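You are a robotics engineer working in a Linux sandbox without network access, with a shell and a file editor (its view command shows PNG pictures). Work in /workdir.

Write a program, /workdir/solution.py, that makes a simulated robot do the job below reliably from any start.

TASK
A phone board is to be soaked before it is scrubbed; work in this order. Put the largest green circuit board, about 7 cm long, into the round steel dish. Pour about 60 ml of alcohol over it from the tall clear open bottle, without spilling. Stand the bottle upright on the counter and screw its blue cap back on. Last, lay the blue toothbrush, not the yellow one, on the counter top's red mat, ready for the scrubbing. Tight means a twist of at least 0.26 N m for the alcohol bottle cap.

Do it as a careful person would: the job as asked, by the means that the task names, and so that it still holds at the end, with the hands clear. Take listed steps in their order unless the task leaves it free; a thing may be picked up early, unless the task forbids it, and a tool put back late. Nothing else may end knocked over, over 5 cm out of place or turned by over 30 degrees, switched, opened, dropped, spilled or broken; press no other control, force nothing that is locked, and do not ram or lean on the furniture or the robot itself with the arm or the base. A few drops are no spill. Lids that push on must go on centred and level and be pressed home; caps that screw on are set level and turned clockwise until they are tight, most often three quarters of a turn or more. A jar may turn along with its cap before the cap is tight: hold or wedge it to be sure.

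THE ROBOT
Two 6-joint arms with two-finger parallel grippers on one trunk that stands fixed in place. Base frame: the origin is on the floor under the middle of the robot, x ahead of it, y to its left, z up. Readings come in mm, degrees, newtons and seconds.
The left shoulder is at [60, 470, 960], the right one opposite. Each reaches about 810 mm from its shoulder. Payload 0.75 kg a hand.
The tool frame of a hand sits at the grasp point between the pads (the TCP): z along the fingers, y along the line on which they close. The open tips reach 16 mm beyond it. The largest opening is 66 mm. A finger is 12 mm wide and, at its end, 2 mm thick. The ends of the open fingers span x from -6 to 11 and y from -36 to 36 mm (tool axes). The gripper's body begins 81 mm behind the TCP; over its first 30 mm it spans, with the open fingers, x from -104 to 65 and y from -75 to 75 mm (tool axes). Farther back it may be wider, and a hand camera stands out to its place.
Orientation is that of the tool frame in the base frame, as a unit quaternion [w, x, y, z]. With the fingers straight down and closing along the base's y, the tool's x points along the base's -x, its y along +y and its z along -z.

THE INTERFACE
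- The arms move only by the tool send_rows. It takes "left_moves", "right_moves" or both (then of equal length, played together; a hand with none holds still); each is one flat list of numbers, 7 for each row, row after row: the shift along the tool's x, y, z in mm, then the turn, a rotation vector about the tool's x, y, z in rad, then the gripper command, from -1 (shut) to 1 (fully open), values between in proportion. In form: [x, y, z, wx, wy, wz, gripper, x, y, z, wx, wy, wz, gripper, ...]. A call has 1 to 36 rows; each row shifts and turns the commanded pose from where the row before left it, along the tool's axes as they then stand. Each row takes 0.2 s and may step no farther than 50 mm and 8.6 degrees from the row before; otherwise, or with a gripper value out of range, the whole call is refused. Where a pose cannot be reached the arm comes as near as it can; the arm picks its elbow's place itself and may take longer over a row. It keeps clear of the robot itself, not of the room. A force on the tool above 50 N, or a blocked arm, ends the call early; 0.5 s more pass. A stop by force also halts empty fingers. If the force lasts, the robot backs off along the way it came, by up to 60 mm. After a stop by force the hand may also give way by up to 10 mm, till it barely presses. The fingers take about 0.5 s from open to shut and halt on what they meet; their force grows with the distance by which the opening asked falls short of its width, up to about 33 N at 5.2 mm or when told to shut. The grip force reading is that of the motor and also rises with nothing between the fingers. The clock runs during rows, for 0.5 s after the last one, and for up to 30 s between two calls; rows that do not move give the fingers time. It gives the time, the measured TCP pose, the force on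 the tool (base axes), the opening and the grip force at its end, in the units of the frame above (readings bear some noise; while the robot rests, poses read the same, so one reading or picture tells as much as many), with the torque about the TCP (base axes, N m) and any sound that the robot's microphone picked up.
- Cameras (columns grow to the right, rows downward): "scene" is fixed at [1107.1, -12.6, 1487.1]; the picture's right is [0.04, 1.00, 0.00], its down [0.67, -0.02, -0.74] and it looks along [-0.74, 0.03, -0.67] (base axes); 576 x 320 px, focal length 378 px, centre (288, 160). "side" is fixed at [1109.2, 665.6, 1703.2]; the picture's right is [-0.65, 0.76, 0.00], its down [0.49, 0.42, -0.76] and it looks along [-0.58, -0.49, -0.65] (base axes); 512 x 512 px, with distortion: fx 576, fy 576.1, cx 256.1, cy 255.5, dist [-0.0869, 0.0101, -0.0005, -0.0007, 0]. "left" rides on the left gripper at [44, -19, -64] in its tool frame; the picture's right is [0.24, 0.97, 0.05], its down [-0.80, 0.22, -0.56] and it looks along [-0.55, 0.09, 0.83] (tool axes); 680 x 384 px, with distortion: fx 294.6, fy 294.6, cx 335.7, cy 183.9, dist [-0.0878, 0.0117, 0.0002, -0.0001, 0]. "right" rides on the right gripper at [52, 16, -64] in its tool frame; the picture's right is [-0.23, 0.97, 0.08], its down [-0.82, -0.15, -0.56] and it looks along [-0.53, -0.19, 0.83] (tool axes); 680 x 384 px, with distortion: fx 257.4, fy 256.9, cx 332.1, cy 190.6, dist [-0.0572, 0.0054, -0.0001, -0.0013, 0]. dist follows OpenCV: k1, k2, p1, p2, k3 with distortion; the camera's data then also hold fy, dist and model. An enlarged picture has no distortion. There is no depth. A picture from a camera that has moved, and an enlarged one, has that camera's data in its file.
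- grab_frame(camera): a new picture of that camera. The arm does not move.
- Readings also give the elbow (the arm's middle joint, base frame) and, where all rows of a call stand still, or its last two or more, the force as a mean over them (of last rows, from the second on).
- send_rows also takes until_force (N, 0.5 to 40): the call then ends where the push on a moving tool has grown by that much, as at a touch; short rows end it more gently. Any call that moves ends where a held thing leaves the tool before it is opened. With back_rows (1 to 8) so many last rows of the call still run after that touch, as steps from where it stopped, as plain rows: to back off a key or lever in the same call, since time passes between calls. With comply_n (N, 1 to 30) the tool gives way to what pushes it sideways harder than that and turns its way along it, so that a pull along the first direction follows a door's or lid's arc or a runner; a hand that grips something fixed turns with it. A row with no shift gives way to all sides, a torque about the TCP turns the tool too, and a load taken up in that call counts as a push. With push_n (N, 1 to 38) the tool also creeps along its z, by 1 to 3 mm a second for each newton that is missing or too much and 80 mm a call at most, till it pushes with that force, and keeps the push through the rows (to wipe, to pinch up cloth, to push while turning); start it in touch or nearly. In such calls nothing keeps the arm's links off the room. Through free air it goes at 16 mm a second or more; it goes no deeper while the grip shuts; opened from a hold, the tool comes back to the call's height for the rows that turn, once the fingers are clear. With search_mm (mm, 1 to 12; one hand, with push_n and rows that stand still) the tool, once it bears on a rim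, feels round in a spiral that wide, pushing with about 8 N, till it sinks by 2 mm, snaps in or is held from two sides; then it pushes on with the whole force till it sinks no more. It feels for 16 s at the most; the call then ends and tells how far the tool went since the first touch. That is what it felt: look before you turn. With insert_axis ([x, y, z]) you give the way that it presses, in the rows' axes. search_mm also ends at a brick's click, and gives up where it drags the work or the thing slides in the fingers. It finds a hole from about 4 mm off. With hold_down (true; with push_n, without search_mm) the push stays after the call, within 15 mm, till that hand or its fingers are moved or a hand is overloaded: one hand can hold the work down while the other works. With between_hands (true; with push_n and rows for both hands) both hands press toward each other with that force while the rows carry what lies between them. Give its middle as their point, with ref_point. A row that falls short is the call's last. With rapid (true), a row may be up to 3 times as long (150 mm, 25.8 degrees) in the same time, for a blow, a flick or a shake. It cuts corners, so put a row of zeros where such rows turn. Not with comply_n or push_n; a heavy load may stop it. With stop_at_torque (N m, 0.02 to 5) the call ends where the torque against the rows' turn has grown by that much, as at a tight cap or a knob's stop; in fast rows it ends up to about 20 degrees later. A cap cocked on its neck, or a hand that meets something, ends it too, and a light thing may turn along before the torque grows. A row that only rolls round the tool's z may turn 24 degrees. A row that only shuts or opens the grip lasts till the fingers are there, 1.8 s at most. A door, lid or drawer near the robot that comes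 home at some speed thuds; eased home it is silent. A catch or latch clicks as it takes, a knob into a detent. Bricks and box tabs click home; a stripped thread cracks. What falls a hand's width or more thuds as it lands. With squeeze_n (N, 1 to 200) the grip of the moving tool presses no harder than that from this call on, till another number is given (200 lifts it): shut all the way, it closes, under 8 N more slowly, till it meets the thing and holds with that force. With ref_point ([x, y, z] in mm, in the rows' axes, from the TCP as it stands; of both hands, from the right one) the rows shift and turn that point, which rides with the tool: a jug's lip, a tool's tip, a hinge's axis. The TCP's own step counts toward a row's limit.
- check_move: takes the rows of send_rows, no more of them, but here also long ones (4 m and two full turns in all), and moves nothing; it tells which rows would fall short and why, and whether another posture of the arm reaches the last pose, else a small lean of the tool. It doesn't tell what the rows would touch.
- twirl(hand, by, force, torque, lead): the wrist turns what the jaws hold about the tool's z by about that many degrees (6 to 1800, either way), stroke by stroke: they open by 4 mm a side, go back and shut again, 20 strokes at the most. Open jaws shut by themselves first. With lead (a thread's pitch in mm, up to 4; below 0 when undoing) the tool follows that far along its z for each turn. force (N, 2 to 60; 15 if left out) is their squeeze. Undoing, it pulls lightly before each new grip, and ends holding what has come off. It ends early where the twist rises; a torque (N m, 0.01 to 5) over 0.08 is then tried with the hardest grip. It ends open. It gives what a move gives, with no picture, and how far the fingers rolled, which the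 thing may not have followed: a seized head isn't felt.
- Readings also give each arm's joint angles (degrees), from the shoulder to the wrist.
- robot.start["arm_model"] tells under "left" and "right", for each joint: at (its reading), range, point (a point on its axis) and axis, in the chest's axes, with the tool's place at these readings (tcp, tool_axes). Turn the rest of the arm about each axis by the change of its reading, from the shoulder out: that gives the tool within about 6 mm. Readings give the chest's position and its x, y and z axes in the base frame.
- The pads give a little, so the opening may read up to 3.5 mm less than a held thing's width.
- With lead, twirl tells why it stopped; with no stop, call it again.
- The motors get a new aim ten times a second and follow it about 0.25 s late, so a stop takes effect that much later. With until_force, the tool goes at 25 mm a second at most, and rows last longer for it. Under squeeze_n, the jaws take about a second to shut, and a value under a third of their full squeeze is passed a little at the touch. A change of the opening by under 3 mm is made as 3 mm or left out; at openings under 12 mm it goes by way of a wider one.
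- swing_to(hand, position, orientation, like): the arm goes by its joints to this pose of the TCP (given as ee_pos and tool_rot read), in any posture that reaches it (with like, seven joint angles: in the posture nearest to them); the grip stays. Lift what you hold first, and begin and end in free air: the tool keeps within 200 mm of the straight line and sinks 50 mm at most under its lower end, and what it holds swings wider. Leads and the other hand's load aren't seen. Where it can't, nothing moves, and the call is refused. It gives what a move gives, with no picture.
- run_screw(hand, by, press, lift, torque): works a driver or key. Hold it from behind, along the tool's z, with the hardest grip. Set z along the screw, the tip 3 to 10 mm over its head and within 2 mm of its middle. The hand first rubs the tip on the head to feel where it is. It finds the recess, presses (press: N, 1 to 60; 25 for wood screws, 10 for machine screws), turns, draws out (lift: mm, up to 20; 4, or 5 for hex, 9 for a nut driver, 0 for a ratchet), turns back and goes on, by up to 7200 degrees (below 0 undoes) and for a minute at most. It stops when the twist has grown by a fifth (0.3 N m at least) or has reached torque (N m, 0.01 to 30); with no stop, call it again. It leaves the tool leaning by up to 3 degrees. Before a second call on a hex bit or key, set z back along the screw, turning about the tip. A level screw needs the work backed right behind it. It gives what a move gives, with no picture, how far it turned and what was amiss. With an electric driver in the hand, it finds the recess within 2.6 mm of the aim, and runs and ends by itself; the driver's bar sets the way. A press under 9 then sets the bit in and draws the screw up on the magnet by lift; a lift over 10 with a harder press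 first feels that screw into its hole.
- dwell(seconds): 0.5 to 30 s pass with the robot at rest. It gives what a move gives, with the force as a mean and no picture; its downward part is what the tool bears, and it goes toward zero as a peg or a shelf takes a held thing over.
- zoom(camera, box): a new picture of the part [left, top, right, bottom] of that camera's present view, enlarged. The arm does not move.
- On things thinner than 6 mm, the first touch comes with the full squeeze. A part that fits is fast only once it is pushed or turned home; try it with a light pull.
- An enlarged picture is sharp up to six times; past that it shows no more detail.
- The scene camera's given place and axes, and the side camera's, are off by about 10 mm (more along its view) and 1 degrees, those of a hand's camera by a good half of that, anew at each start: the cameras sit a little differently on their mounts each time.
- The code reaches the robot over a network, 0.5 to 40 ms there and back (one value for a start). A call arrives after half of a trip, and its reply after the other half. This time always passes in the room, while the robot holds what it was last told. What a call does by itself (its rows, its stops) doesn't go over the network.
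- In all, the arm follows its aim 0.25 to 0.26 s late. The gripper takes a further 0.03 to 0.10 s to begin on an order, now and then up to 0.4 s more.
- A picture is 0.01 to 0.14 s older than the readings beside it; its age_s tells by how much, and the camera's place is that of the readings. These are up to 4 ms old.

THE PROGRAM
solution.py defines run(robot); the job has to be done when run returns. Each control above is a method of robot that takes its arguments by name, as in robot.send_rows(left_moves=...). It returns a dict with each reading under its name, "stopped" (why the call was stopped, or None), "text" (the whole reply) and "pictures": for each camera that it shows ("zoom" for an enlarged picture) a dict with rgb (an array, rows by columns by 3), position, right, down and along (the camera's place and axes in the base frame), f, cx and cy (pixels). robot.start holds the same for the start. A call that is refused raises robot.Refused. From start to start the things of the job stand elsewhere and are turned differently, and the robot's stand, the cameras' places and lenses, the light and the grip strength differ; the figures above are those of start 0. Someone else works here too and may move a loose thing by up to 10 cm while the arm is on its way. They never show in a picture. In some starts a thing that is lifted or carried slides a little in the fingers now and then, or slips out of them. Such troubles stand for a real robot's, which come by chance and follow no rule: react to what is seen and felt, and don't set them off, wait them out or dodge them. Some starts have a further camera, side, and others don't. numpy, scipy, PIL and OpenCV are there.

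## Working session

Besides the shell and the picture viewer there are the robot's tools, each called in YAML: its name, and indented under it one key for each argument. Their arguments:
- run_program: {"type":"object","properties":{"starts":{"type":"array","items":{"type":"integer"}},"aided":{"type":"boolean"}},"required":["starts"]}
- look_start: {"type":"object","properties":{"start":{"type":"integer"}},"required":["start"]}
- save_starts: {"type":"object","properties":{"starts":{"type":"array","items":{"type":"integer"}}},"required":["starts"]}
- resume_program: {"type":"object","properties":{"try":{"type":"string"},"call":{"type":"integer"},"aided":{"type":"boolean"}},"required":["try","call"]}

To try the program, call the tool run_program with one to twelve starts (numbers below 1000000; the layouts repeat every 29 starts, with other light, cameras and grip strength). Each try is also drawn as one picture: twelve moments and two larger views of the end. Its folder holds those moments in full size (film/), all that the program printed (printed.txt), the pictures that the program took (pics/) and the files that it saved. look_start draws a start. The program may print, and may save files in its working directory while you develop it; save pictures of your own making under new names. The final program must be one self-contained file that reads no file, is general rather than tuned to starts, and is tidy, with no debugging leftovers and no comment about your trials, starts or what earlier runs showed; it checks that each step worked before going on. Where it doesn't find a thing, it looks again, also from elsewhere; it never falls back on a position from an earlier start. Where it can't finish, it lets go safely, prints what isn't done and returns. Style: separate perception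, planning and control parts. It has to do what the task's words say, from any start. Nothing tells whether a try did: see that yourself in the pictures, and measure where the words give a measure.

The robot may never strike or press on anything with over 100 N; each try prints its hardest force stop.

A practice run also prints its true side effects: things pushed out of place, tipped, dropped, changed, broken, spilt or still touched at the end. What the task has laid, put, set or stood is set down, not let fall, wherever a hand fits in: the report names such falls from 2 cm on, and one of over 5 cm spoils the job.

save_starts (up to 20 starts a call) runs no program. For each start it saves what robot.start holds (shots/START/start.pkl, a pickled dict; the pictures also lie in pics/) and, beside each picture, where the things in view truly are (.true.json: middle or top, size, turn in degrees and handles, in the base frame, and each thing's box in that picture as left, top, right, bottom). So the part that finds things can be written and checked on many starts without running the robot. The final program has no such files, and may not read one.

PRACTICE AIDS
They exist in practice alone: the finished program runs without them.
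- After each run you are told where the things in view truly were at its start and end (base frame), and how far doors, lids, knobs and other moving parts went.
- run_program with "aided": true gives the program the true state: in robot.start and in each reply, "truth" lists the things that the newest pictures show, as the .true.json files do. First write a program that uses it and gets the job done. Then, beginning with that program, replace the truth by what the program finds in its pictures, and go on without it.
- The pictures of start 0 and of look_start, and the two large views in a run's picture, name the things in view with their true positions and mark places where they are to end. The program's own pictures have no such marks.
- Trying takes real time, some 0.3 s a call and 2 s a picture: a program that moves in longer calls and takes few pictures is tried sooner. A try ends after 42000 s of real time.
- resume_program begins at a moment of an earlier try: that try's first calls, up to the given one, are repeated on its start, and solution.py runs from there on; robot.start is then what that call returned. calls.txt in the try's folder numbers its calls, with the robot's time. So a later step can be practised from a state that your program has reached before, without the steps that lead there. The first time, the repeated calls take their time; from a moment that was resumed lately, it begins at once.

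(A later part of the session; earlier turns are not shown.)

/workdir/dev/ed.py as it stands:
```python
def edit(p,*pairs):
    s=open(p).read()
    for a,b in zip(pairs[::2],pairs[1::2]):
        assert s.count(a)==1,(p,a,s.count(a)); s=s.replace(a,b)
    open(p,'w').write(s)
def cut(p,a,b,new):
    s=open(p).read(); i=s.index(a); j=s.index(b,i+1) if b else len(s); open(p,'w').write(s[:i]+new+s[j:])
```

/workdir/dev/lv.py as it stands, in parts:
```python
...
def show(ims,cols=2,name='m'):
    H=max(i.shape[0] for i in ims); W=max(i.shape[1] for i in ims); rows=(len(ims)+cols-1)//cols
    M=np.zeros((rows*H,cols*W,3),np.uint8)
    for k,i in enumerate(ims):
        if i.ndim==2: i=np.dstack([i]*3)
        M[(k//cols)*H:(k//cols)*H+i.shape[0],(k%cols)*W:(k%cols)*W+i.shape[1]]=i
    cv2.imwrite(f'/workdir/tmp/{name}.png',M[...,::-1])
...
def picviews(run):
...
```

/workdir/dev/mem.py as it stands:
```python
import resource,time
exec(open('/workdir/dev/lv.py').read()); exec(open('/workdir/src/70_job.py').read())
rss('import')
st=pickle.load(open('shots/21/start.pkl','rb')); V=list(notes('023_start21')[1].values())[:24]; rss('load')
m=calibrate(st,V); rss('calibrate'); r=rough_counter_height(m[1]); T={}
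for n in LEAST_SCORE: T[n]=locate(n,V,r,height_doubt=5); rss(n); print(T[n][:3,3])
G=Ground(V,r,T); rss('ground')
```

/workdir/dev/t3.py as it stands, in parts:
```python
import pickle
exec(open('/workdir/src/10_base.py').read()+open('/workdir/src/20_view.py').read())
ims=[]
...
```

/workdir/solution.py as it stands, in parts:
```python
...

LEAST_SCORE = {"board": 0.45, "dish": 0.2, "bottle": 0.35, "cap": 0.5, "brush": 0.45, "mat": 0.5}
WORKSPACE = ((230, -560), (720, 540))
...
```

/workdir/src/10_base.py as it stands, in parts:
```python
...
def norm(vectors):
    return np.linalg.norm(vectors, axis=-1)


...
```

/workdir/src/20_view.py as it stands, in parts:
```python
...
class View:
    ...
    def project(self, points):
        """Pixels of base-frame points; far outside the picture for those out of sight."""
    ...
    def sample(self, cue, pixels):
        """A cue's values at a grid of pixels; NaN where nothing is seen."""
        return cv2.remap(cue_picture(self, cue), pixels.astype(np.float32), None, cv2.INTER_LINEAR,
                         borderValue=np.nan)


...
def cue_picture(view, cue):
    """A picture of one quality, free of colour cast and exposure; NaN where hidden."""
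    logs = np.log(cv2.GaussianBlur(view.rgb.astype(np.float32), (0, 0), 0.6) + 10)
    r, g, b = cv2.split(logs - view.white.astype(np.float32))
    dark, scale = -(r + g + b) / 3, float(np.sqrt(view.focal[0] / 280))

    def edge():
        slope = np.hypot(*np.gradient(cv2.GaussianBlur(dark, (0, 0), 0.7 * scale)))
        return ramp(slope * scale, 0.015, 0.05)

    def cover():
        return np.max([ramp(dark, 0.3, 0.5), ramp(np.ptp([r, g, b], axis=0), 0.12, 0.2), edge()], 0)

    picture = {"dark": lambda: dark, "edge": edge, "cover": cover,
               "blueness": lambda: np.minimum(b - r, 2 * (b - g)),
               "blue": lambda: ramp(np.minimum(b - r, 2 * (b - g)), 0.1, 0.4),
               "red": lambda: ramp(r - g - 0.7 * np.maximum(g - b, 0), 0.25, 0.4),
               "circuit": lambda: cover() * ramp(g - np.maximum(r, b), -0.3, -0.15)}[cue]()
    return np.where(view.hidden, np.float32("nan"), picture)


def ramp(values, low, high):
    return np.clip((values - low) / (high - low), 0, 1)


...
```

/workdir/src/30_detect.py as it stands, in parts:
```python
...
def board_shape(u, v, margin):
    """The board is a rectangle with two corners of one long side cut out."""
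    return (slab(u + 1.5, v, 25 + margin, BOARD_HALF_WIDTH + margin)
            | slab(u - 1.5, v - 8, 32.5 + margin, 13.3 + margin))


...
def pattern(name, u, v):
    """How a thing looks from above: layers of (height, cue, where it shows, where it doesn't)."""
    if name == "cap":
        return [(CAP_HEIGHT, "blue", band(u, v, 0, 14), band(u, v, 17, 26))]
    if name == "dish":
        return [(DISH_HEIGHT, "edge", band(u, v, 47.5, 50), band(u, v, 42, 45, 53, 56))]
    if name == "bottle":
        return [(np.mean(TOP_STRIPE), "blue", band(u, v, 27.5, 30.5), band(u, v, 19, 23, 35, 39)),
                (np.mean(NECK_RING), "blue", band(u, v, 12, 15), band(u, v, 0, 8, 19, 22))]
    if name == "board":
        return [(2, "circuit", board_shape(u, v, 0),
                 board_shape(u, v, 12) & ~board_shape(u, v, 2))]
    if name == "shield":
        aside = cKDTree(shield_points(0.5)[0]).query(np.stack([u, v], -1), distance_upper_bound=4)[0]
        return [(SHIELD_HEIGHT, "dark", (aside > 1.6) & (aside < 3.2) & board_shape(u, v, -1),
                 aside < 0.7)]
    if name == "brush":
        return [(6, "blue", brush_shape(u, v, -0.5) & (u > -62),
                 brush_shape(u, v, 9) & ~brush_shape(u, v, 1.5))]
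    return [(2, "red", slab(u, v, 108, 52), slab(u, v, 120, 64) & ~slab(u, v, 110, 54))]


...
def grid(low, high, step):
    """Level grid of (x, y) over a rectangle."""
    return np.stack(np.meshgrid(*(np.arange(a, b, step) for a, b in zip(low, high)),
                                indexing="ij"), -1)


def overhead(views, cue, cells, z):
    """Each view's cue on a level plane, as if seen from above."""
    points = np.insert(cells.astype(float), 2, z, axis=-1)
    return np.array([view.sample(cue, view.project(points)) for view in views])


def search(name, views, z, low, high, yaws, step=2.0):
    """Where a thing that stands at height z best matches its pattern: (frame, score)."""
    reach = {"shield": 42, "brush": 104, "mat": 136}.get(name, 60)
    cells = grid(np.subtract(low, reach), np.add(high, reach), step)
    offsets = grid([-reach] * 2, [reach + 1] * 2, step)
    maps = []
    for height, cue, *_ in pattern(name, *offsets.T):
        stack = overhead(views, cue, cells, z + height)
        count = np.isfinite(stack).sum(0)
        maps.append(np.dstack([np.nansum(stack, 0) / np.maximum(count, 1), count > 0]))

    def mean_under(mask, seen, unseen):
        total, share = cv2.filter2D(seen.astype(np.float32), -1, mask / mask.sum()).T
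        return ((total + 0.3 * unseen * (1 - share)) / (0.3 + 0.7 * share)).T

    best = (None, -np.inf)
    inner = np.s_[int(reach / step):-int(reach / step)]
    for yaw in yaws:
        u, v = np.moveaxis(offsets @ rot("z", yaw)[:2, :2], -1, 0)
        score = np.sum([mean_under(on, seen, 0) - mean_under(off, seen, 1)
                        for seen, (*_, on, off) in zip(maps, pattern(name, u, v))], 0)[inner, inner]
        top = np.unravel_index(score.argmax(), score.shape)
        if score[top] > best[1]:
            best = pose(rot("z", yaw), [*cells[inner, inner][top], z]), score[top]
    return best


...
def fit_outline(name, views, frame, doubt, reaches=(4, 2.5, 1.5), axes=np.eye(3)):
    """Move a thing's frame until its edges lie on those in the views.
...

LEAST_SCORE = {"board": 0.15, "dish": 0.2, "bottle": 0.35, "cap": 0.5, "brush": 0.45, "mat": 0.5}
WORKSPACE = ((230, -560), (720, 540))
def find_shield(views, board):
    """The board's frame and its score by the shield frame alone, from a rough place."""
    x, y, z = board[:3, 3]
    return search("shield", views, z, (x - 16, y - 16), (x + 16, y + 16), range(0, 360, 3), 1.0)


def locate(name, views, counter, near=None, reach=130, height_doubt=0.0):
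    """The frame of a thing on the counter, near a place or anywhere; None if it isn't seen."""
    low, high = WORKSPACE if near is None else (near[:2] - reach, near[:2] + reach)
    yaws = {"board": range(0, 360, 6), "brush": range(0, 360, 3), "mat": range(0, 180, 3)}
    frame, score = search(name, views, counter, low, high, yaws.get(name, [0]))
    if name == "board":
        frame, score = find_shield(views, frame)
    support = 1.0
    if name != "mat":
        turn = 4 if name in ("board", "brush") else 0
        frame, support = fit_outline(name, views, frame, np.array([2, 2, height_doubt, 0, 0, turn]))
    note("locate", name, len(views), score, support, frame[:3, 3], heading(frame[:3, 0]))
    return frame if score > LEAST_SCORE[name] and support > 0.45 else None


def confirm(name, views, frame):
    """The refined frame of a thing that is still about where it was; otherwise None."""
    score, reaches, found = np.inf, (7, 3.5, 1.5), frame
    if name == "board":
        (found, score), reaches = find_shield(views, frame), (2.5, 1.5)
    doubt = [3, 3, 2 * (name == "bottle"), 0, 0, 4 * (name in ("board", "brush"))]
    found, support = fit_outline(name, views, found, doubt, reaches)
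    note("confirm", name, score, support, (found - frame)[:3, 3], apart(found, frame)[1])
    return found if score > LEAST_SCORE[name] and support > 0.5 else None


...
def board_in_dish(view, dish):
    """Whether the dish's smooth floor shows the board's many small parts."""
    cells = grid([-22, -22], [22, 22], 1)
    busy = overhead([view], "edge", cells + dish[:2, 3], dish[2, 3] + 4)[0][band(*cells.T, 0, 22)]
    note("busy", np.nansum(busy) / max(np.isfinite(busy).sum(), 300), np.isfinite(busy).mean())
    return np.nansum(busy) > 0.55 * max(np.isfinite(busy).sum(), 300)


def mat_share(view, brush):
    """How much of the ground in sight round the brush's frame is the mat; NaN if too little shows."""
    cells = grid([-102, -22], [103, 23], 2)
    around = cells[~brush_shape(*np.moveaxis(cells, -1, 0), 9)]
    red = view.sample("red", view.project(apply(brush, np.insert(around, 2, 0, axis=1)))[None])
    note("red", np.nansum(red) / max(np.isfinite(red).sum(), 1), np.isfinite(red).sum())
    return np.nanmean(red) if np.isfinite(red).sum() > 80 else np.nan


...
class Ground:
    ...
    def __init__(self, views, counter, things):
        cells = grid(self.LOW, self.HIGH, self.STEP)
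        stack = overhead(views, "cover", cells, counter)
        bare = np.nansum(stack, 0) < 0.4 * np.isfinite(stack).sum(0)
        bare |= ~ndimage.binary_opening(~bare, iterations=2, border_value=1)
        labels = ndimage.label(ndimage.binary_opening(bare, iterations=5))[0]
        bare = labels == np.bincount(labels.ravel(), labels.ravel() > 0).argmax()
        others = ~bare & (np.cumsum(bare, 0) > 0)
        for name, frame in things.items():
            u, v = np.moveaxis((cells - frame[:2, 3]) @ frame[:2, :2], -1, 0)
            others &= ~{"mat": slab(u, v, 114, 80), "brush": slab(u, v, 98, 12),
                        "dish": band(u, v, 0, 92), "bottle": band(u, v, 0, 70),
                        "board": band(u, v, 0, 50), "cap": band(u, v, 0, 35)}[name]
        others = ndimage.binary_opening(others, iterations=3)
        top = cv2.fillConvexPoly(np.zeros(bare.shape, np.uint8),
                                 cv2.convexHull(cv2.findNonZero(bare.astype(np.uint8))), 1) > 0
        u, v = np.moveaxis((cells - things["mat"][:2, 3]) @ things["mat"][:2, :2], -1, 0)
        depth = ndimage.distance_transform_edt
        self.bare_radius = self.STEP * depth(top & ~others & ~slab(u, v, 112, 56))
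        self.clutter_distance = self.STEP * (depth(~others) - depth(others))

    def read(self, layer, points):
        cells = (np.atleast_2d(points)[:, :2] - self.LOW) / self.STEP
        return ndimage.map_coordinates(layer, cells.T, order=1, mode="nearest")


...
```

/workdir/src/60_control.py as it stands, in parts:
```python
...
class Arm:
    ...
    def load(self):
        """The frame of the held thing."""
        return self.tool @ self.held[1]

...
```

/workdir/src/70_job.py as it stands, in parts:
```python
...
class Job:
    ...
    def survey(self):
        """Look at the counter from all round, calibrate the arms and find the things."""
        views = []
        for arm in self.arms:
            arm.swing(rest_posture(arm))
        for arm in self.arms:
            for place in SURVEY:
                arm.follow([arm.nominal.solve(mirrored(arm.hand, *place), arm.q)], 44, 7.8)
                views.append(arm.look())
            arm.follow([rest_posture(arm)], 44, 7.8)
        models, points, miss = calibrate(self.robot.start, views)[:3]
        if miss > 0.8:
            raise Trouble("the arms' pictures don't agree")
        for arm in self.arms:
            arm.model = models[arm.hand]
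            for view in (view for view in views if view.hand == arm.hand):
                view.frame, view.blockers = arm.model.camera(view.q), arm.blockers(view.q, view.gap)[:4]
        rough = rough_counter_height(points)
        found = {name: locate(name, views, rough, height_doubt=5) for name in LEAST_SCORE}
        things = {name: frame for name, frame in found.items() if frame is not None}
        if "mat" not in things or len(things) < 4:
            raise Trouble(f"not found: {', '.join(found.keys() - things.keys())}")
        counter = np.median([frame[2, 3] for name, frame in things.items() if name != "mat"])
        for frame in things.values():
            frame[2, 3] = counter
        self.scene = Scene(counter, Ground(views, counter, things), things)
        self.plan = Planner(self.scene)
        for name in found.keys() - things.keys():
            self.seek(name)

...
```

```bash
cd /workdir && export OMP_NUM_THREADS=1 && python - <<'E'
exec(open('/workdir/dev/ed.py').read())
edit('/workdir/src/30_detect.py','''    if name == "board":
        frame, score = find_shield(views, frame)
''','','''    if name != "mat":
        turn = 4 if name in ("board", "brush") else 0
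        frame, support = fit_outline(name, views, frame, np.array([2, 2, height_doubt, 0, 0, turn]))''','''    if name not in ("mat", "board"):
        doubt = [2, 2, height_doubt, 0, 0, 4 * (name == "brush")]
        frame, support = fit_outline(name, views, frame, doubt)''','"board": 0.15','"board": 0.4')
edit('/workdir/src/70_job.py','if name != "mat"])','if name not in ("mat", "board")])')
E
cat > tmp/a.py <<'E'
exec(open('/workdir/dev/lv.py').read())
def note(t,*a): print('  ',t[:3],*[np.round(float(x),2) if np.ndim(x)==0 else x[:2].round(1) for x in a[1:]],end='')
ims=[]
for s in (6,7,8,9,10,11,12,13,15,16,18,25):
    V,S=picviews(f'024_start{s}'); d=json.load(open(f'/workdir/shots/{s}/pics/000_scene.true.json')); d=[v for v in d.values() if isinstance(v,list)][0]; Z=S['scene'][0]
    print(s,[(o['centre'][:2],o['yaw']) for o in d if 'donor' in o['name']],end=''); F=locate('board',V[:24],Z)
    print(' rivals',[round(float(search('board',V[:24],Z,lo,hi,range(0,360,12))[1]),2) for lo,hi in (((230,-560),(720,F[1,3]-50)),((F[0,3]+50,-560),(720,540)))],end='')
    for v in V[24:26]: confirm('board',[v],F)
    print()
    if s in (9,12,25):
        c=grid((230,-100),(720,400),1.5); ims+=[(np.nanmean(overhead(V[:24],q,c,Z+2),0)*255).astype(np.uint8) for q in ('circuit','edge')]
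show(ims[::2]+ims[1::2],3)
E
python tmp/a.py
```

```text
6 [([338.0, 303.0], -3.0)]   loc 24.0 0.76 1.0 [338. 306.] -6.0 rivals [0.44, 0.44]   con 0.44 0.95 [ 0.  -1.9] 3.21   con 0.13 0.07 [ 5.5 16.7] 6.79
7 [([342.0, 322.0], -36.0)]   loc 24.0 0.77 1.0 [344. 324.] -36.0 rivals [0.45, 0.45]
8 [([410.0, 356.0], -93.0)]   loc 24.0 0.81 1.0 [408. 360.] -96.0 rivals [0.42, 0.42]
9 [([337.0, 173.0], 160.0)]   loc 24.0 0.63 1.0 [342. 170.] 90.0 rivals [0.42, 0.42]   con 0.43 0.98 [-10.4   4.4] 70.15   con 0.4 0.98 [-10.1   3.7] 70.18
10 [([366.0, 285.0], 117.0)]   loc 24.0 0.81 1.0 [368. 282.] 114.0 rivals [0.43, 0.43]
11 [([319.0, 292.0], 138.0)]   loc 24.0 0.72 1.0 [318. 290.] 132.0 rivals [0.42, 0.42]
12 [([323.0, 161.0], 72.0)]   loc 24.0 0.61 1.0 [324. 162.] 72.0 rivals [0.44, 0.44]   con 0.39 0.91 [-3.5 -0.4] 0.25
13 [([291.0, 327.0], 96.0)]   loc 24.0 0.77 1.0 [294. 326.] 96.0 rivals [0.41, 0.41]
15 [([473.0, 249.0], -53.0)]   loc 24.0 0.73 1.0 [462. 250.] -54.0 rivals [0.4, 0.4]
16 [([315.0, 348.0], -30.0)]   loc 24.0 0.74 1.0 [316. 348.] -30.0 rivals [0.44, 0.44]
18 [([357.0, 161.0], -128.0)]   loc 24.0 0.7 1.0 [358. 160.] -126.0 rivals [0.45, 0.45]
25 [([341.0, 159.0], 1.0)]   loc 24.0 0.68 1.0 [340. 160.] 6.0 rivals [0.46, 0.46]
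```

View /workdir/tmp/m.png

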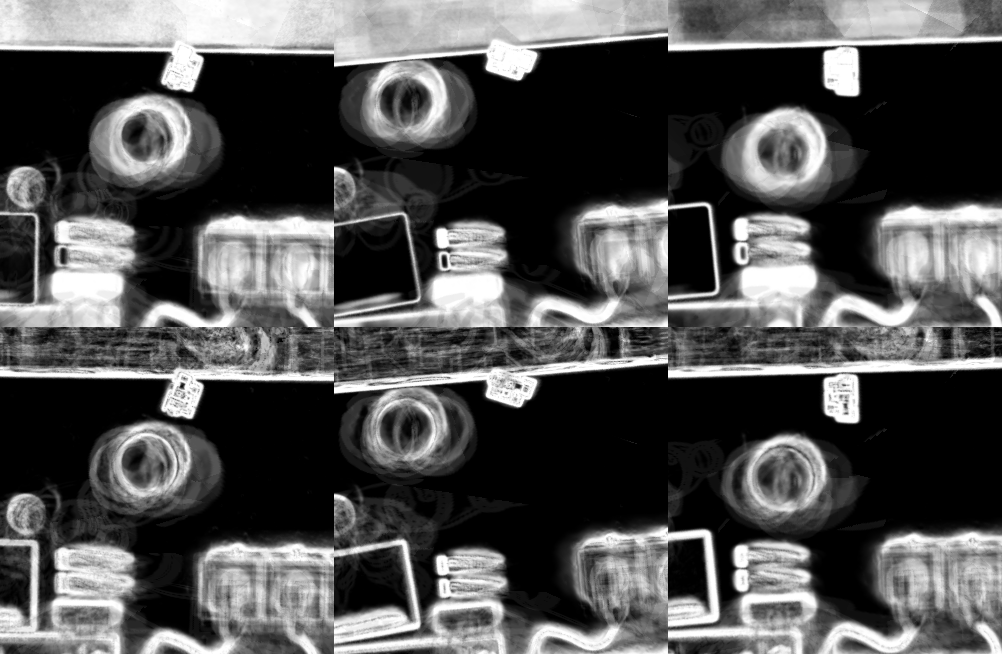

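```bash
cd /workdir && export OMP_NUM_THREADS=1 && grep -c '"green"' src/30_detect.py; python - <<'E'
exec(open('/workdir/dev/ed.py').read())
cut('/workdir/src/30_detect.py','def overhead','def search','''def overhead(views, cue, cells, z):
    """A cue's mean over the views on a level plane, as if seen from above, and where it is seen."""
    points = np.insert(cells.astype(float), 2, z, axis=-1)
    total, count = np.zeros((2, *cells.shape[:2]), np.float32)
    for view in views:
        values = view.sample(cue, view.project(points))
        total += np.nan_to_num(values)
        count += np.isfinite(values)
    return total / np.maximum(count, 1), count > 0


''')
edit('/workdir/src/30_detect.py','''    maps = []
    for height, cue, *_ in pattern(name, *offsets.T):
        stack = overhead(views, cue, cells, z + height)
        count = np.isfinite(stack).sum(0)
        maps.append(np.dstack([np.nansum(stack, 0) / np.maximum(count, 1), count > 0]))
''','''    maps = [np.dstack(overhead(views, cue, cells, z + height))
            for height, cue, *_ in pattern(name, *offsets.T)]
''','''        stack = overhead(views, "cover", cells, counter)
        bare = np.nansum(stack, 0) < 0.4 * np.isfinite(stack).sum(0)
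''','''        cover, seen = overhead(views, "cover", cells, counter)
        bare = seen & (cover < 0.4)
''','''        return [(2, "circuit", board_shape(u, v, 0),
                 board_shape(u, v, 12) & ~board_shape(u, v, 2))]
''','''        board, around = board_shape(u, v, 0), board_shape(u, v, 12) & ~board_shape(u, v, 2)
        return [(2, "circuit", board, around), (2, "green", board & ~board_shape(u, v, -4), around)]
''','if score > LEAST_SCORE[name] and support > 0.5 else','if score > 0.2 and support > 0.5 else','"board": 0.4','"board": 0.6')
cut('/workdir/src/30_detect.py','    cells = grid([-22, -22]','def mat_share','''    cells = grid([-22, -22], [23, 23], 1)
    busy, seen = (layer[norm(cells) < 22]
                  for layer in overhead([view], "edge", cells + dish[:2, 3], dish[2, 3] + 4))
    note("busy", busy.sum() / max(seen.sum(), 500))
    return busy.sum() > 0.5 * max(seen.sum(), 500)


''')
edit('/workdir/src/20_view.py','''               "circuit":''','''               "green": lambda: ramp(g - 0.7 * r - 0.3 * b, 0.08, 0.25) * ramp(g - b, -0.05, 0.05),
               "circuit":''')
E
sed -i '/if s in (9,12,25)/,$d' tmp/a.py; python tmp/a.py | cut -c1-100;  python dev/mem.py | tail -1
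```

```text
0
6 [([338.0, 303.0], -3.0)]   loc 24.0 0.81 1.0 [340. 306.] -6.0 rivals [0.47, 0.47]   con 0.44 0.95 
7 [([342.0, 322.0], -36.0)]   loc 24.0 0.82 1.0 [344. 324.] -36.0 rivals [0.54, 0.54]
8 [([410.0, 356.0], -93.0)]   loc 24.0 0.87 1.0 [408. 360.] -96.0 rivals [0.42, 0.42]
9 [([337.0, 173.0], 160.0)]   loc 24.0 0.63 1.0 [342. 170.] 90.0 rivals [0.46, 0.46]   con 0.43 0.98
10 [([366.0, 285.0], 117.0)]   loc 24.0 0.84 1.0 [368. 282.] 114.0 rivals [0.51, 0.51]
11 [([319.0, 292.0], 138.0)]   loc 24.0 0.75 1.0 [318. 290.] 138.0 rivals [0.42, 0.42]
12 [([323.0, 161.0], 72.0)]   loc 24.0 0.68 1.0 [320. 162.] 72.0 rivals [0.51, 0.51]   con 0.39 0.91
13 [([291.0, 327.0], 96.0)]   loc 24.0 0.82 1.0 [292. 326.] 96.0 rivals [0.44, 0.44]
15 [([473.0, 249.0], -53.0)]   loc 24.0 0.76 1.0 [462. 250.] -54.0 rivals [0.42, 0.42]
16 [([315.0, 348.0], -30.0)]   loc 24.0 0.8 1.0 [318. 346.] -30.0 rivals [0.51, 0.51]
18 [([357.0, 161.0], -128.0)]   loc 24.0 0.72 1.0 [358. 160.] -126.0 rivals [0.44, 0.44]
25 [([341.0, 159.0], 1.0)]   loc 24.0 0.68 1.0 [340. 160.] 6.0 rivals [0.5, 0.5]
ground 200 225 16.3
```

```bash
cd /workdir && wc -l src/*.py dev/*.py && cat src/10_base.py
```

```text
   234 src/10_base.py
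   208 src/20_view.py
   314 src/30_detect.py
    58 src/40_level.py
   431 src/50_plan.py
   256 src/60_control.py
   461 src/70_job.py
    80 dev/ba0.py
    64 dev/ba1.py
     9 dev/common.py
    41 dev/design.py
    41 dev/e1.py
    13 dev/e2.py
    28 dev/e3.py
     9 dev/e4.py
    23 dev/e5.py
    17 dev/e6.py
    20 dev/e7.py
    14 dev/e8.py
    12 dev/e9.py
     7 dev/ed.py
    14 dev/fing.py
    30 dev/fing2.py
    56 dev/fit0.py
    24 dev/fr.py
    17 dev/fr2.py
    42 dev/hook.py
    17 dev/l1.py
    60 dev/lib0.py
    54 dev/lv.py
     8 dev/mem.py
     7 dev/mkscene.py
    15 dev/mont.py
    13 dev/p1.py
    29 dev/p10.py
     4 dev/p11.py
     2 dev/p2.py
    13 dev/p3.py
    14 dev/p4.py
    10 dev/p5.py
    17 dev/p6.py
    11 dev/p7.py
    12 dev/p8.py
    11 dev/p9.py
    23 dev/plat.py
    12 dev/res.py
    11 dev/sv.py
    18 dev/t1.py
     9 dev/t2.py
    12 dev/t3.py
    17 dev/t4.py
    35 dev/t5.py
    10 dev/tr.py
     8 dev/vol.py
     6 dev/x1.py
  2981 total
"""Soak a phone board: board into the dish, alcohol over it, cap on, brush on the mat.

The file has five parts: arm models, perception, planning, control and the job itself.
Lengths are in mm, angles in degrees and poses are 4 x 4 matrices in the base frame.
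"""
import itertools
from dataclasses import dataclass, field, replace
from functools import cached_property, lru_cache

import cv2
import numpy as np
from scipy import ndimage, sparse
from scipy.optimize import brentq, least_squares
from scipy.sparse.csgraph import connected_components
from scipy.spatial import cKDTree
from scipy.spatial.transform import Rotation

HANDS = ("left", "right")
UP = np.array([0.0, 0.0, 1.0])


class Trouble(Exception):
    """A step went wrong and may be tried again."""


class DeadEnd(Exception):
    """A step can't be done."""


# ======================================================================================
# Geometry and arm models
# ======================================================================================

def rot(axis, degrees):
    """Rotation about the x, y or z axis."""
    c, s = np.cos(np.radians(degrees)), np.sin(np.radians(degrees))
    if axis == "x":
        return np.array([[1, 0, 0], [0, c, -s], [0, s, c]])
    if axis == "y":
        return np.array([[c, 0, s], [0, 1, 0], [-s, 0, c]])
    return np.array([[c, -s, 0], [s, c, 0], [0, 0, 1]])


def from_rotvec(degrees):
    return cv2.Rodrigues(np.radians(np.asarray(degrees, float)))[0]


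def to_rotvec(matrix):
    return Rotation.from_matrix(matrix).as_rotvec(degrees=True)


def pose(turn=None, place=(0, 0, 0)):
    result = np.eye(4)
    if turn is not None:
        result[:3, :3] = turn
    result[:3, 3] = place
    return result


def inverse(frame):
    return pose(frame[:3, :3].T, -frame[:3, :3].T @ frame[:3, 3])


def apply(frame, points):
    return np.asarray(points, float) @ frame[:3, :3].T + frame[:3, 3]


def shifted(frame, shift):
    return pose(frame[:3, :3], frame[:3, 3] + shift)


def norm(vectors):
    return np.linalg.norm(vectors, axis=-1)


def unit(vectors):
    return vectors / np.maximum(norm(vectors), 1e-9)[..., None]


def heading(vector):
    return np.degrees(np.arctan2(vector[1], vector[0]))


def wrap(degrees):
    return (degrees + 180) % 360 - 180


def apart(a, b):
    """Distance and angle between two poses."""
    return norm(a[:3, 3] - b[:3, 3]), norm(to_rotvec(a[:3, :3] @ b[:3, :3].T))


def between(a, b, mm, degrees):
    """Evenly spaced poses after a, up to and including b."""
    distance, angle = apart(a, b)
    count = int(max(distance / mm, angle / degrees)) + 1
    turn = to_rotvec(b[:3, :3] @ a[:3, :3].T)
    return [pose(from_rotvec(turn * f) @ a[:3, :3], a[:3, 3] + f * (b[:3, 3] - a[:3, 3]))
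            for f in np.arange(1, count + 1) / count]


class ArmModel:
    """Kinematics of one arm. With errors of zero it gives the pose as the motors read it.

    The errors are: joint offsets (6), joint sag per N m (4), the camera's shift and turn
    on its bracket (6), the shoulder's shift (3) and tilt (2), and link lengths (2).
    """

    ERROR_SIZES = np.r_[1, 0.6, 0.6, 3, 3, 3, 0.04, 0.12, 0.15, 0.15, 4, 4, 7, 0.4, 0.4, 0.4,
                        1.5, 1.5, 1.5, 0.1, 0.1, 0.7, 0.7]
    MOVING = [0, 1, 3, 4, 5, 6]
    TOOL_AXES = rot("y", 90)

    def __init__(self, start, hand, errors=None):
        model = start["arm_model"][hand]
        points = np.array(model["point"])[self.MOVING]
        upper = points[2] - points[1]
        errors = np.zeros(len(self.ERROR_SIZES)) if errors is None else errors
        self.mirror = np.sign(model["axis"][0][2])
        self.limits = np.array(model["range"])[self.MOVING]
        self.crank = np.degrees(np.arccos(unit(upper)[2])) - model["at"][1]
        self.upper = norm(upper) + errors[21]
        self.fore = norm(points[4] - points[2]) + errors[22]
        self.hand = norm(model["tcp"] - points[4])
        self.shoulder = points[1] + np.round(start["chest position"]) + errors[16:19]
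        self.tilt = from_rotvec([*errors[19:21], 0])
        self.offset = errors[:6]
        self.sag = np.r_[0, errors[6:10], 0]
        tool = pose(Rotation.from_matrix(np.transpose(model["tool_axes"])).as_matrix(),
                    model["tcp"] + np.round(start["chest position"]))
        self.mount = (inverse(tool) @ picture_pose(start["pictures"][hand])
                      @ pose(from_rotvec(errors[13:16]), errors[10:13]))

    def torques(self, q, load=0.0):
        """Gravity's torque on each joint in N m, with a load in N at the TCP."""
        upper, fore = np.sin(np.radians([q[1] + self.crank, q[1] + q[2]]))
        wrist = rot("y", q[1] + q[2] - 90) @ rot("x", self.mirror * q[3])
        hand = np.cross(wrist @ rot("y", q[4])[:, 0], -(0.75 + 0.2 * load) * UP)
        elbow = hand[1] + (3.8 + 0.3 * load) * fore
        return np.array([0, elbow + (6.1 + 0.3 * load) * upper, elbow,
                         self.mirror * hand @ wrist[:, 0], hand @ wrist[:, 1], 0])

    def _drift(self, q):
        """How far each joint truly stands from its reading."""
        return self.offset + self.sag * self.torques(q)

    def links(self, q):
        """Elbow, wrist and tool pose at joint readings q."""
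        q = q + self._drift(q)
        plane = self.tilt @ rot("z", self.mirror * q[0])
        elbow = self.shoulder + self.upper * plane @ rot("y", q[1] + self.crank)[:, 2]
        fore = plane @ rot("y", q[1] + q[2] - 90)
        wrist = elbow + self.fore * fore[:, 0]
        turn = (fore @ rot("x", self.mirror * q[3]) @ rot("y", q[4])
                @ rot("x", self.mirror * q[5]) @ self.TOOL_AXES)
        return elbow, wrist, pose(turn, wrist + self.hand * turn[:, 2])

    def tool(self, q):
        return self.links(q)[2]

    def camera(self, q):
        return self.tool(q) @ self.mount

    def postures(self, tool):
        """The joint readings (two wrist postures) that put the tool at this pose."""
        wrist = self.tilt.T @ (tool[:3, 3] - self.hand * tool[:3, 2] - self.shoulder)
        reach = norm(wrist)
        if not 100 < reach < self.upper + self.fore:
            return []
        a, b = self.upper, self.fore
        bend = np.degrees(np.arccos((reach ** 2 - a * a - b * b) / (2 * a * b)))
        lean = np.degrees(np.arccos(wrist[2] / reach)
                          - np.arccos((a * a + reach ** 2 - b * b) / (2 * a * reach)))
        fore = self.tilt @ rot("z", heading(wrist)) @ rot("y", lean + bend - 90)
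        rest = fore.T @ tool[:3, :3] @ self.TOOL_AXES.T
        found = []
        for sign in (1, -1):
            roll = heading([-sign * rest[2, 0], sign * rest[1, 0]])
            pitch = sign * np.degrees(np.arccos(np.clip(rest[0, 0], -1, 1)))
            twist = heading([sign * rest[0, 2], sign * rest[0, 1]])
            q = np.array([self.mirror * heading(wrist), lean - self.crank, bend + self.crank,
                          self.mirror * roll, pitch, self.mirror * twist])
            found.append(q - self._drift(q - self.offset))
        return found

    def slack(self, q):
        """Degrees left to the nearest joint limit; a nearly straight elbow counts as one."""
        return min(np.min(q - self.limits[:, 0]), np.min(self.limits[:, 1] - q), q[2] - 26)

    def solve(self, tool, near):
        """The allowed posture for this pose that is nearest to another, or None."""
        allowed = [q for q in self.postures(tool) if self.slack(q) > 2]
        return min(allowed, key=lambda q: np.abs(q - near).sum(), default=None)


def picture_pose(picture):
    axes = np.transpose([picture["right"], picture["down"], picture["along"]])
    return pose(Rotation.from_matrix(axes).as_matrix(), picture["position"])


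def pointing(azimuth, dip, roll=0.0):
    """Tool orientation: fingers toward an azimuth, dipped below level, rolled about z."""
    return rot("z", azimuth) @ rot("y", 90 + dip) @ rot("z", roll)


def circle(radius, z, count=48):
    angles = np.linspace(0, 2 * np.pi, count, endpoint=False)
    return np.c_[radius * np.cos(angles), radius * np.sin(angles), np.full(count, z)]


def box(xs, ys, zs):
    return np.array(list(itertools.product(xs, ys, zs)), float)


def wire(corners, step):
    """Points along the twelve edges of a box or wedge, at most a step apart."""
    edges = [(corners[i], corners[i | bit]) for i in range(8) for bit in (1, 2, 4) if not i & bit]
    return np.vstack([np.linspace(a, b, int(norm(b - a) / step) + 2) for a, b in edges])


def finger_parts(gap):
    """The two wedge-shaped fingers in the tool frame."""
    wedge = np.vstack([box((-3, 9), (0, 2.5), [16]), box((-22, 22), (5, 26), [-40])])
    return [(wedge + [0, gap / 2, 0]) * [1, side, 1] for side in (1, -1)]


def body_parts(gap, camera):
    """Finger roots, rail, motor, bracket and camera of a hand, as boxes in the tool frame."""
    root = box((-22, 22), (gap / 2 + 5, gap / 2 + 30), (-73, -40))
    return [root, root * [1, -1, 1], box((-28, 28), (-78, 78), (-97, -73)),
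            box((-38, 30), (-32, 32), (-200, -97)), box((-106, -35), (-25, 25), (-138, -93)),
            box((-10, 17), (-13, 13), (-26, -2)) + camera]
```

```bash
cd /workdir && cat src/20_view.py
```

```text
# ======================================================================================
# Perception: pictures and self-calibration
# ======================================================================================

class View:
    """A picture with the pose of its camera."""

    def __init__(self, picture, frame, hand=None, q=None, gap=0.0):
        self.rgb = picture["rgb"]
        self.size = np.array(self.rgb.shape[1::-1])
        self.focal = np.array([picture["f"], picture.get("fy", picture["f"])])
        self.centre = np.array([picture["cx"], picture["cy"]]) - 0.5
        self.dist = np.array(picture.get("dist", np.zeros(5)), float)
        self.frame = frame
        self.hand, self.q, self.gap = hand, q, gap
        self.blockers = []

    @property
    def eye(self):
        return self.frame[:3, 3]

    def project(self, points):
        """Pixels of base-frame points; far outside the picture for those out of sight."""
        local = (np.asarray(points, float) - self.eye) @ self.frame[:3, :3]
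        depth = np.maximum(local[..., 2], 1e-3)
        x, y = local[..., 0] / depth, local[..., 1] / depth
        k1, k2, p1, p2, k3 = self.dist[:5]
        r2 = np.minimum(x * x + y * y, 6)
        radial = 1 + r2 * (k1 + r2 * (k2 + r2 * k3))
        bent = np.stack([x * radial + 2 * p1 * x * y + p2 * (r2 + 2 * x * x),
                         y * radial + 2 * p2 * x * y + p1 * (r2 + 2 * y * y)], -1)
        return np.where(r2[..., None] < 6, bent * self.focal + self.centre, -1e4)

    def slopes(self, pixels):
        """Undistorted (x / z, y / z) of pixels."""
        matrix = np.r_[np.c_[np.diag(self.focal), self.centre], [[0, 0, 1]]]
        pixels = np.asarray(pixels, float)
        flat = cv2.undistortPointsIter(pixels.reshape(-1, 1, 2), matrix, self.dist, None, None,
                                       (cv2.TERM_CRITERIA_COUNT, 12, 0))
        return flat.reshape(pixels.shape)

    @cached_property
    def hidden(self):
        """Mask of the pixels that the blockers (hands and what they hold) cover."""
        mask = np.zeros(self.rgb.shape[:2], np.uint8)
        for points in self.blockers:
            pixels = self.project(points)
            pixels = pixels[pixels[:, 0] > -1e4].astype(np.int32)
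            if len(pixels) > 2:
                cv2.fillConvexPoly(mask, cv2.convexHull(pixels), 1)
        reach = 2 * int(0.018 * self.focal[0]) + 1
        return cv2.dilate(mask, np.ones((reach, reach), np.uint8)) > 0

    @cached_property
    def white(self):
        """The log colour of the light greys in the picture."""
        shown = np.log(self.rgb[~self.hidden][::7] + 10.0)
        greys = shown[(np.ptp(shown, axis=1) < 0.35) & (shown.max(1) < np.log(262))]
        greys = greys if len(greys) > 50 else np.full((1, 3), np.log(200))
        light = greys.mean(1)
        return np.median(greys[light > np.percentile(light, 90) - 0.35], axis=0)

    def sample(self, cue, pixels):
        """A cue's values at a grid of pixels; NaN where nothing is seen."""
        return cv2.remap(cue_picture(self, cue), pixels.astype(np.float32), None, cv2.INTER_LINEAR,
                         borderValue=np.nan)


@lru_cache(maxsize=26)
def cue_picture(view, cue):
    """A picture of one quality, free of colour cast and exposure; NaN where hidden."""
    logs = np.log(cv2.GaussianBlur(view.rgb.astype(np.float32), (0, 0), 0.6) + 10)
    r, g, b = cv2.split(logs - view.white.astype(np.float32))
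    dark, scale = -(r + g + b) / 3, float(np.sqrt(view.focal[0] / 280))

    def edge():
        slope = np.hypot(*np.gradient(cv2.GaussianBlur(dark, (0, 0), 0.7 * scale)))
        return ramp(slope * scale, 0.015, 0.05)

    def cover():
        return np.max([ramp(dark, 0.3, 0.5), ramp(np.ptp([r, g, b], axis=0), 0.12, 0.2), edge()], 0)

    picture = {"dark": lambda: dark, "edge": edge, "cover": cover,
               "blueness": lambda: np.minimum(b - r, 2 * (b - g)),
               "blue": lambda: ramp(np.minimum(b - r, 2 * (b - g)), 0.1, 0.4),
               "red": lambda: ramp(r - g - 0.7 * np.maximum(g - b, 0), 0.25, 0.4),
               "green": lambda: ramp(g - 0.7 * r - 0.3 * b, 0.08, 0.25) * ramp(g - b, -0.05, 0.05),
               "circuit": lambda: cover() * ramp(g - np.maximum(r, b), -0.3, -0.15)}[cue]()
    return np.where(view.hidden, np.float32("nan"), picture)


def ramp(values, low, high):
    return np.clip((values - low) / (high - low), 0, 1)


def match_features(views):
    """Features seen in several views, as (view index, feature index, slopes) arrays."""
    sift = cv2.SIFT_create(1500, contrastThreshold=0.012, enable_precise_upscale=True)
    slopes, codes = [], []
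    for view in views:
        keys, code = sift.detectAndCompute(cv2.cvtColor(view.rgb, cv2.COLOR_RGB2GRAY), None)
        slopes.append(view.slopes([key.pt for key in keys]) if keys else np.zeros((0, 2)))
        codes.append(np.sqrt(code / code.sum(1, keepdims=True)) if keys else None)
    first = np.cumsum([0] + [len(s) for s in slopes])
    links = [np.zeros((0, 2), int)]
    for i, j in itertools.combinations(range(len(views)), 2):
        if min(len(slopes[i]), len(slopes[j])) < 15:
            continue
        distance = 2 - 2 * codes[i] @ codes[j].T
        best = distance.argmin(1)
        two = np.partition(distance, 1, axis=1)
        a = np.flatnonzero((two[:, 0] < 0.62 * two[:, 1])
                           & (distance.argmin(0)[best] == np.arange(len(best))))
        b = best[a]
        across = unit(np.cross(views[j].eye - views[i].eye,
                               np.c_[slopes[i][a], np.ones(len(a))] @ views[i].frame[:3, :3].T))
        other = unit(np.c_[slopes[j][b], np.ones(len(b))] @ views[j].frame[:3, :3].T)
        likely = np.abs((across * other).sum(1)) < 0.2
        likely &= norm(slopes[i][a] - slopes[j][b]) > 0.01
        a, b = a[likely], b[likely]
        if len(a) < 15:
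            continue
        _, good = cv2.findEssentialMat(slopes[i][a], slopes[j][b], np.eye(3), cv2.USAC_ACCURATE,
                                       0.999, 0.003)
        if good is not None and good.sum() >= 14:
            links.append(np.c_[a + first[i], b + first[j]][good[:, 0] > 0])
    links = np.vstack(links)
    graph = sparse.coo_matrix((np.ones(len(links)), links.T), shape=(first[-1],) * 2)
    track = connected_components(graph, directed=False)[1]
    owner = np.repeat(np.arange(len(views)), np.diff(first))
    count = np.bincount(track)
    distinct = np.bincount(np.unique(np.c_[track, owner], axis=0)[:, 0])
    keep = ((count >= 2) & (count == distinct))[track]
    return owner[keep], np.unique(track[keep], return_inverse=True)[1], np.vstack(slopes)[keep]


def sum_by(index, values):
    total = np.zeros((index.max() + 1,) + values.shape[1:])
    np.add.at(total, index, values)
    return total


def triangulate(frames, track, slopes):
    """Where the sight lines of each track meet; frames holds one camera pose a sighting."""
    rays = unit(np.einsum("nij,nj->ni", frames[:, :3, :3], np.c_[slopes, np.ones(len(slopes))]))
    across = np.eye(3) - rays[:, :, None] * rays[:, None]
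    eyes = frames[:, :3, 3]
    pull = np.einsum("nij,nj->ni", across, eyes) + 1e-4 * (eyes + 500 * rays)
    return np.linalg.solve(sum_by(track, across + 1e-4 * np.eye(3)),
                           sum_by(track, pull)[..., None])[..., 0]


def calibrate(start, views):
    """Find both arms' errors by bundle adjustment of their cameras' pictures.

    Returns the true arm models, the well-fixed feature points and the median miss in pixels.
    """
    owner, track, slopes = match_features(views)
    if len(owner) < 300:
        raise Trouble("the hand cameras see too little to calibrate the arms")
    sizes = ArmModel.ERROR_SIZES
    side = np.array([HANDS.index(view.hand) for view in views])

    def cameras(errors):
        models = [ArmModel(start, hand, e) for hand, e in zip(HANDS, errors)]
        return np.array([models[s].camera(view.q) for s, view in zip(side, views)])

    errors = np.zeros((2, len(sizes)))
    frames = cameras(errors)
    effect = np.zeros((len(views), 6, 2, len(sizes)))
    for k, step in enumerate(0.01 * np.eye(len(sizes))):
        moved = cameras(errors + step)
        turn = np.radians(to_rotvec(moved[:, :3, :3] @ frames[:, :3, :3].transpose(0, 2, 1)))
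        effect[np.arange(len(views)), :, side, k] = 100 * np.c_[(moved - frames)[:, :3, 3], turn]
    effect = effect.reshape(len(views), 6, -1)[owner]
    prior = np.diag(np.tile(sizes ** -2.0, 2))
    focal = np.array([view.focal[0] for view in views])[owner, None]

    for tolerance in np.maximum(30 * 0.72 ** np.arange(22), 0.6):
        if tolerance > 1.5:
            points = triangulate(frames[owner], track, slopes)
        back = frames[owner, :3, :3].transpose(0, 2, 1)
        sight = points[track] - frames[owner, :3, 3]
        local = np.einsum("nij,nj->ni", back, sight)
        depth = np.maximum(local[:, 2:], 60)
        miss = (local[:, :2] / depth - slopes) * focal
        weight = (local[:, 2] > 60) / (1 + (norm(miss) / tolerance) ** 2) / tolerance ** 2
        by_point = (focal / depth)[..., None] * (
            back[:, :2] - (local[:, :2] / depth)[..., None] * back[:, 2:])
        by_error = np.concatenate([-by_point, np.cross(by_point, sight[:, None])], 2) @ effect
        point_t = weight[:, None, None] * by_point.transpose(0, 2, 1)
        error_t = weight[:, None, None] * by_error.transpose(0, 2, 1)
        spread = np.linalg.inv(sum_by(track, point_t @ by_point) + 1e-6 * np.eye(3))
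        pull = sum_by(track, point_t @ miss[..., None])
        mixed = sum_by(track, error_t @ by_point)
        normal = (np.tensordot(error_t, by_error, ([0, 2], [0, 1]))
                  - np.tensordot(mixed @ spread, mixed, ([0, 2], [0, 2])))
        slope = (error_t @ miss[..., None]).sum(0) - (mixed @ spread @ pull).sum(0)
        step = -np.linalg.solve(normal + prior, slope + prior @ errors.reshape(-1, 1))
        errors += step.reshape(2, -1)
        points -= np.clip(spread @ (pull + mixed.transpose(0, 2, 1) @ step), -60, 60)[..., 0]
        frames = cameras(errors)

    sure = (np.bincount(track, norm(miss) < 1) >= 3) & (np.einsum("nii->n", spread) < 25)
    models = {hand: ArmModel(start, hand, e) for hand, e in zip(HANDS, errors)}
    return models, points[sure], float(np.median(norm(miss))), errors, np.sqrt(np.diag(np.linalg.inv(normal+prior)))
```

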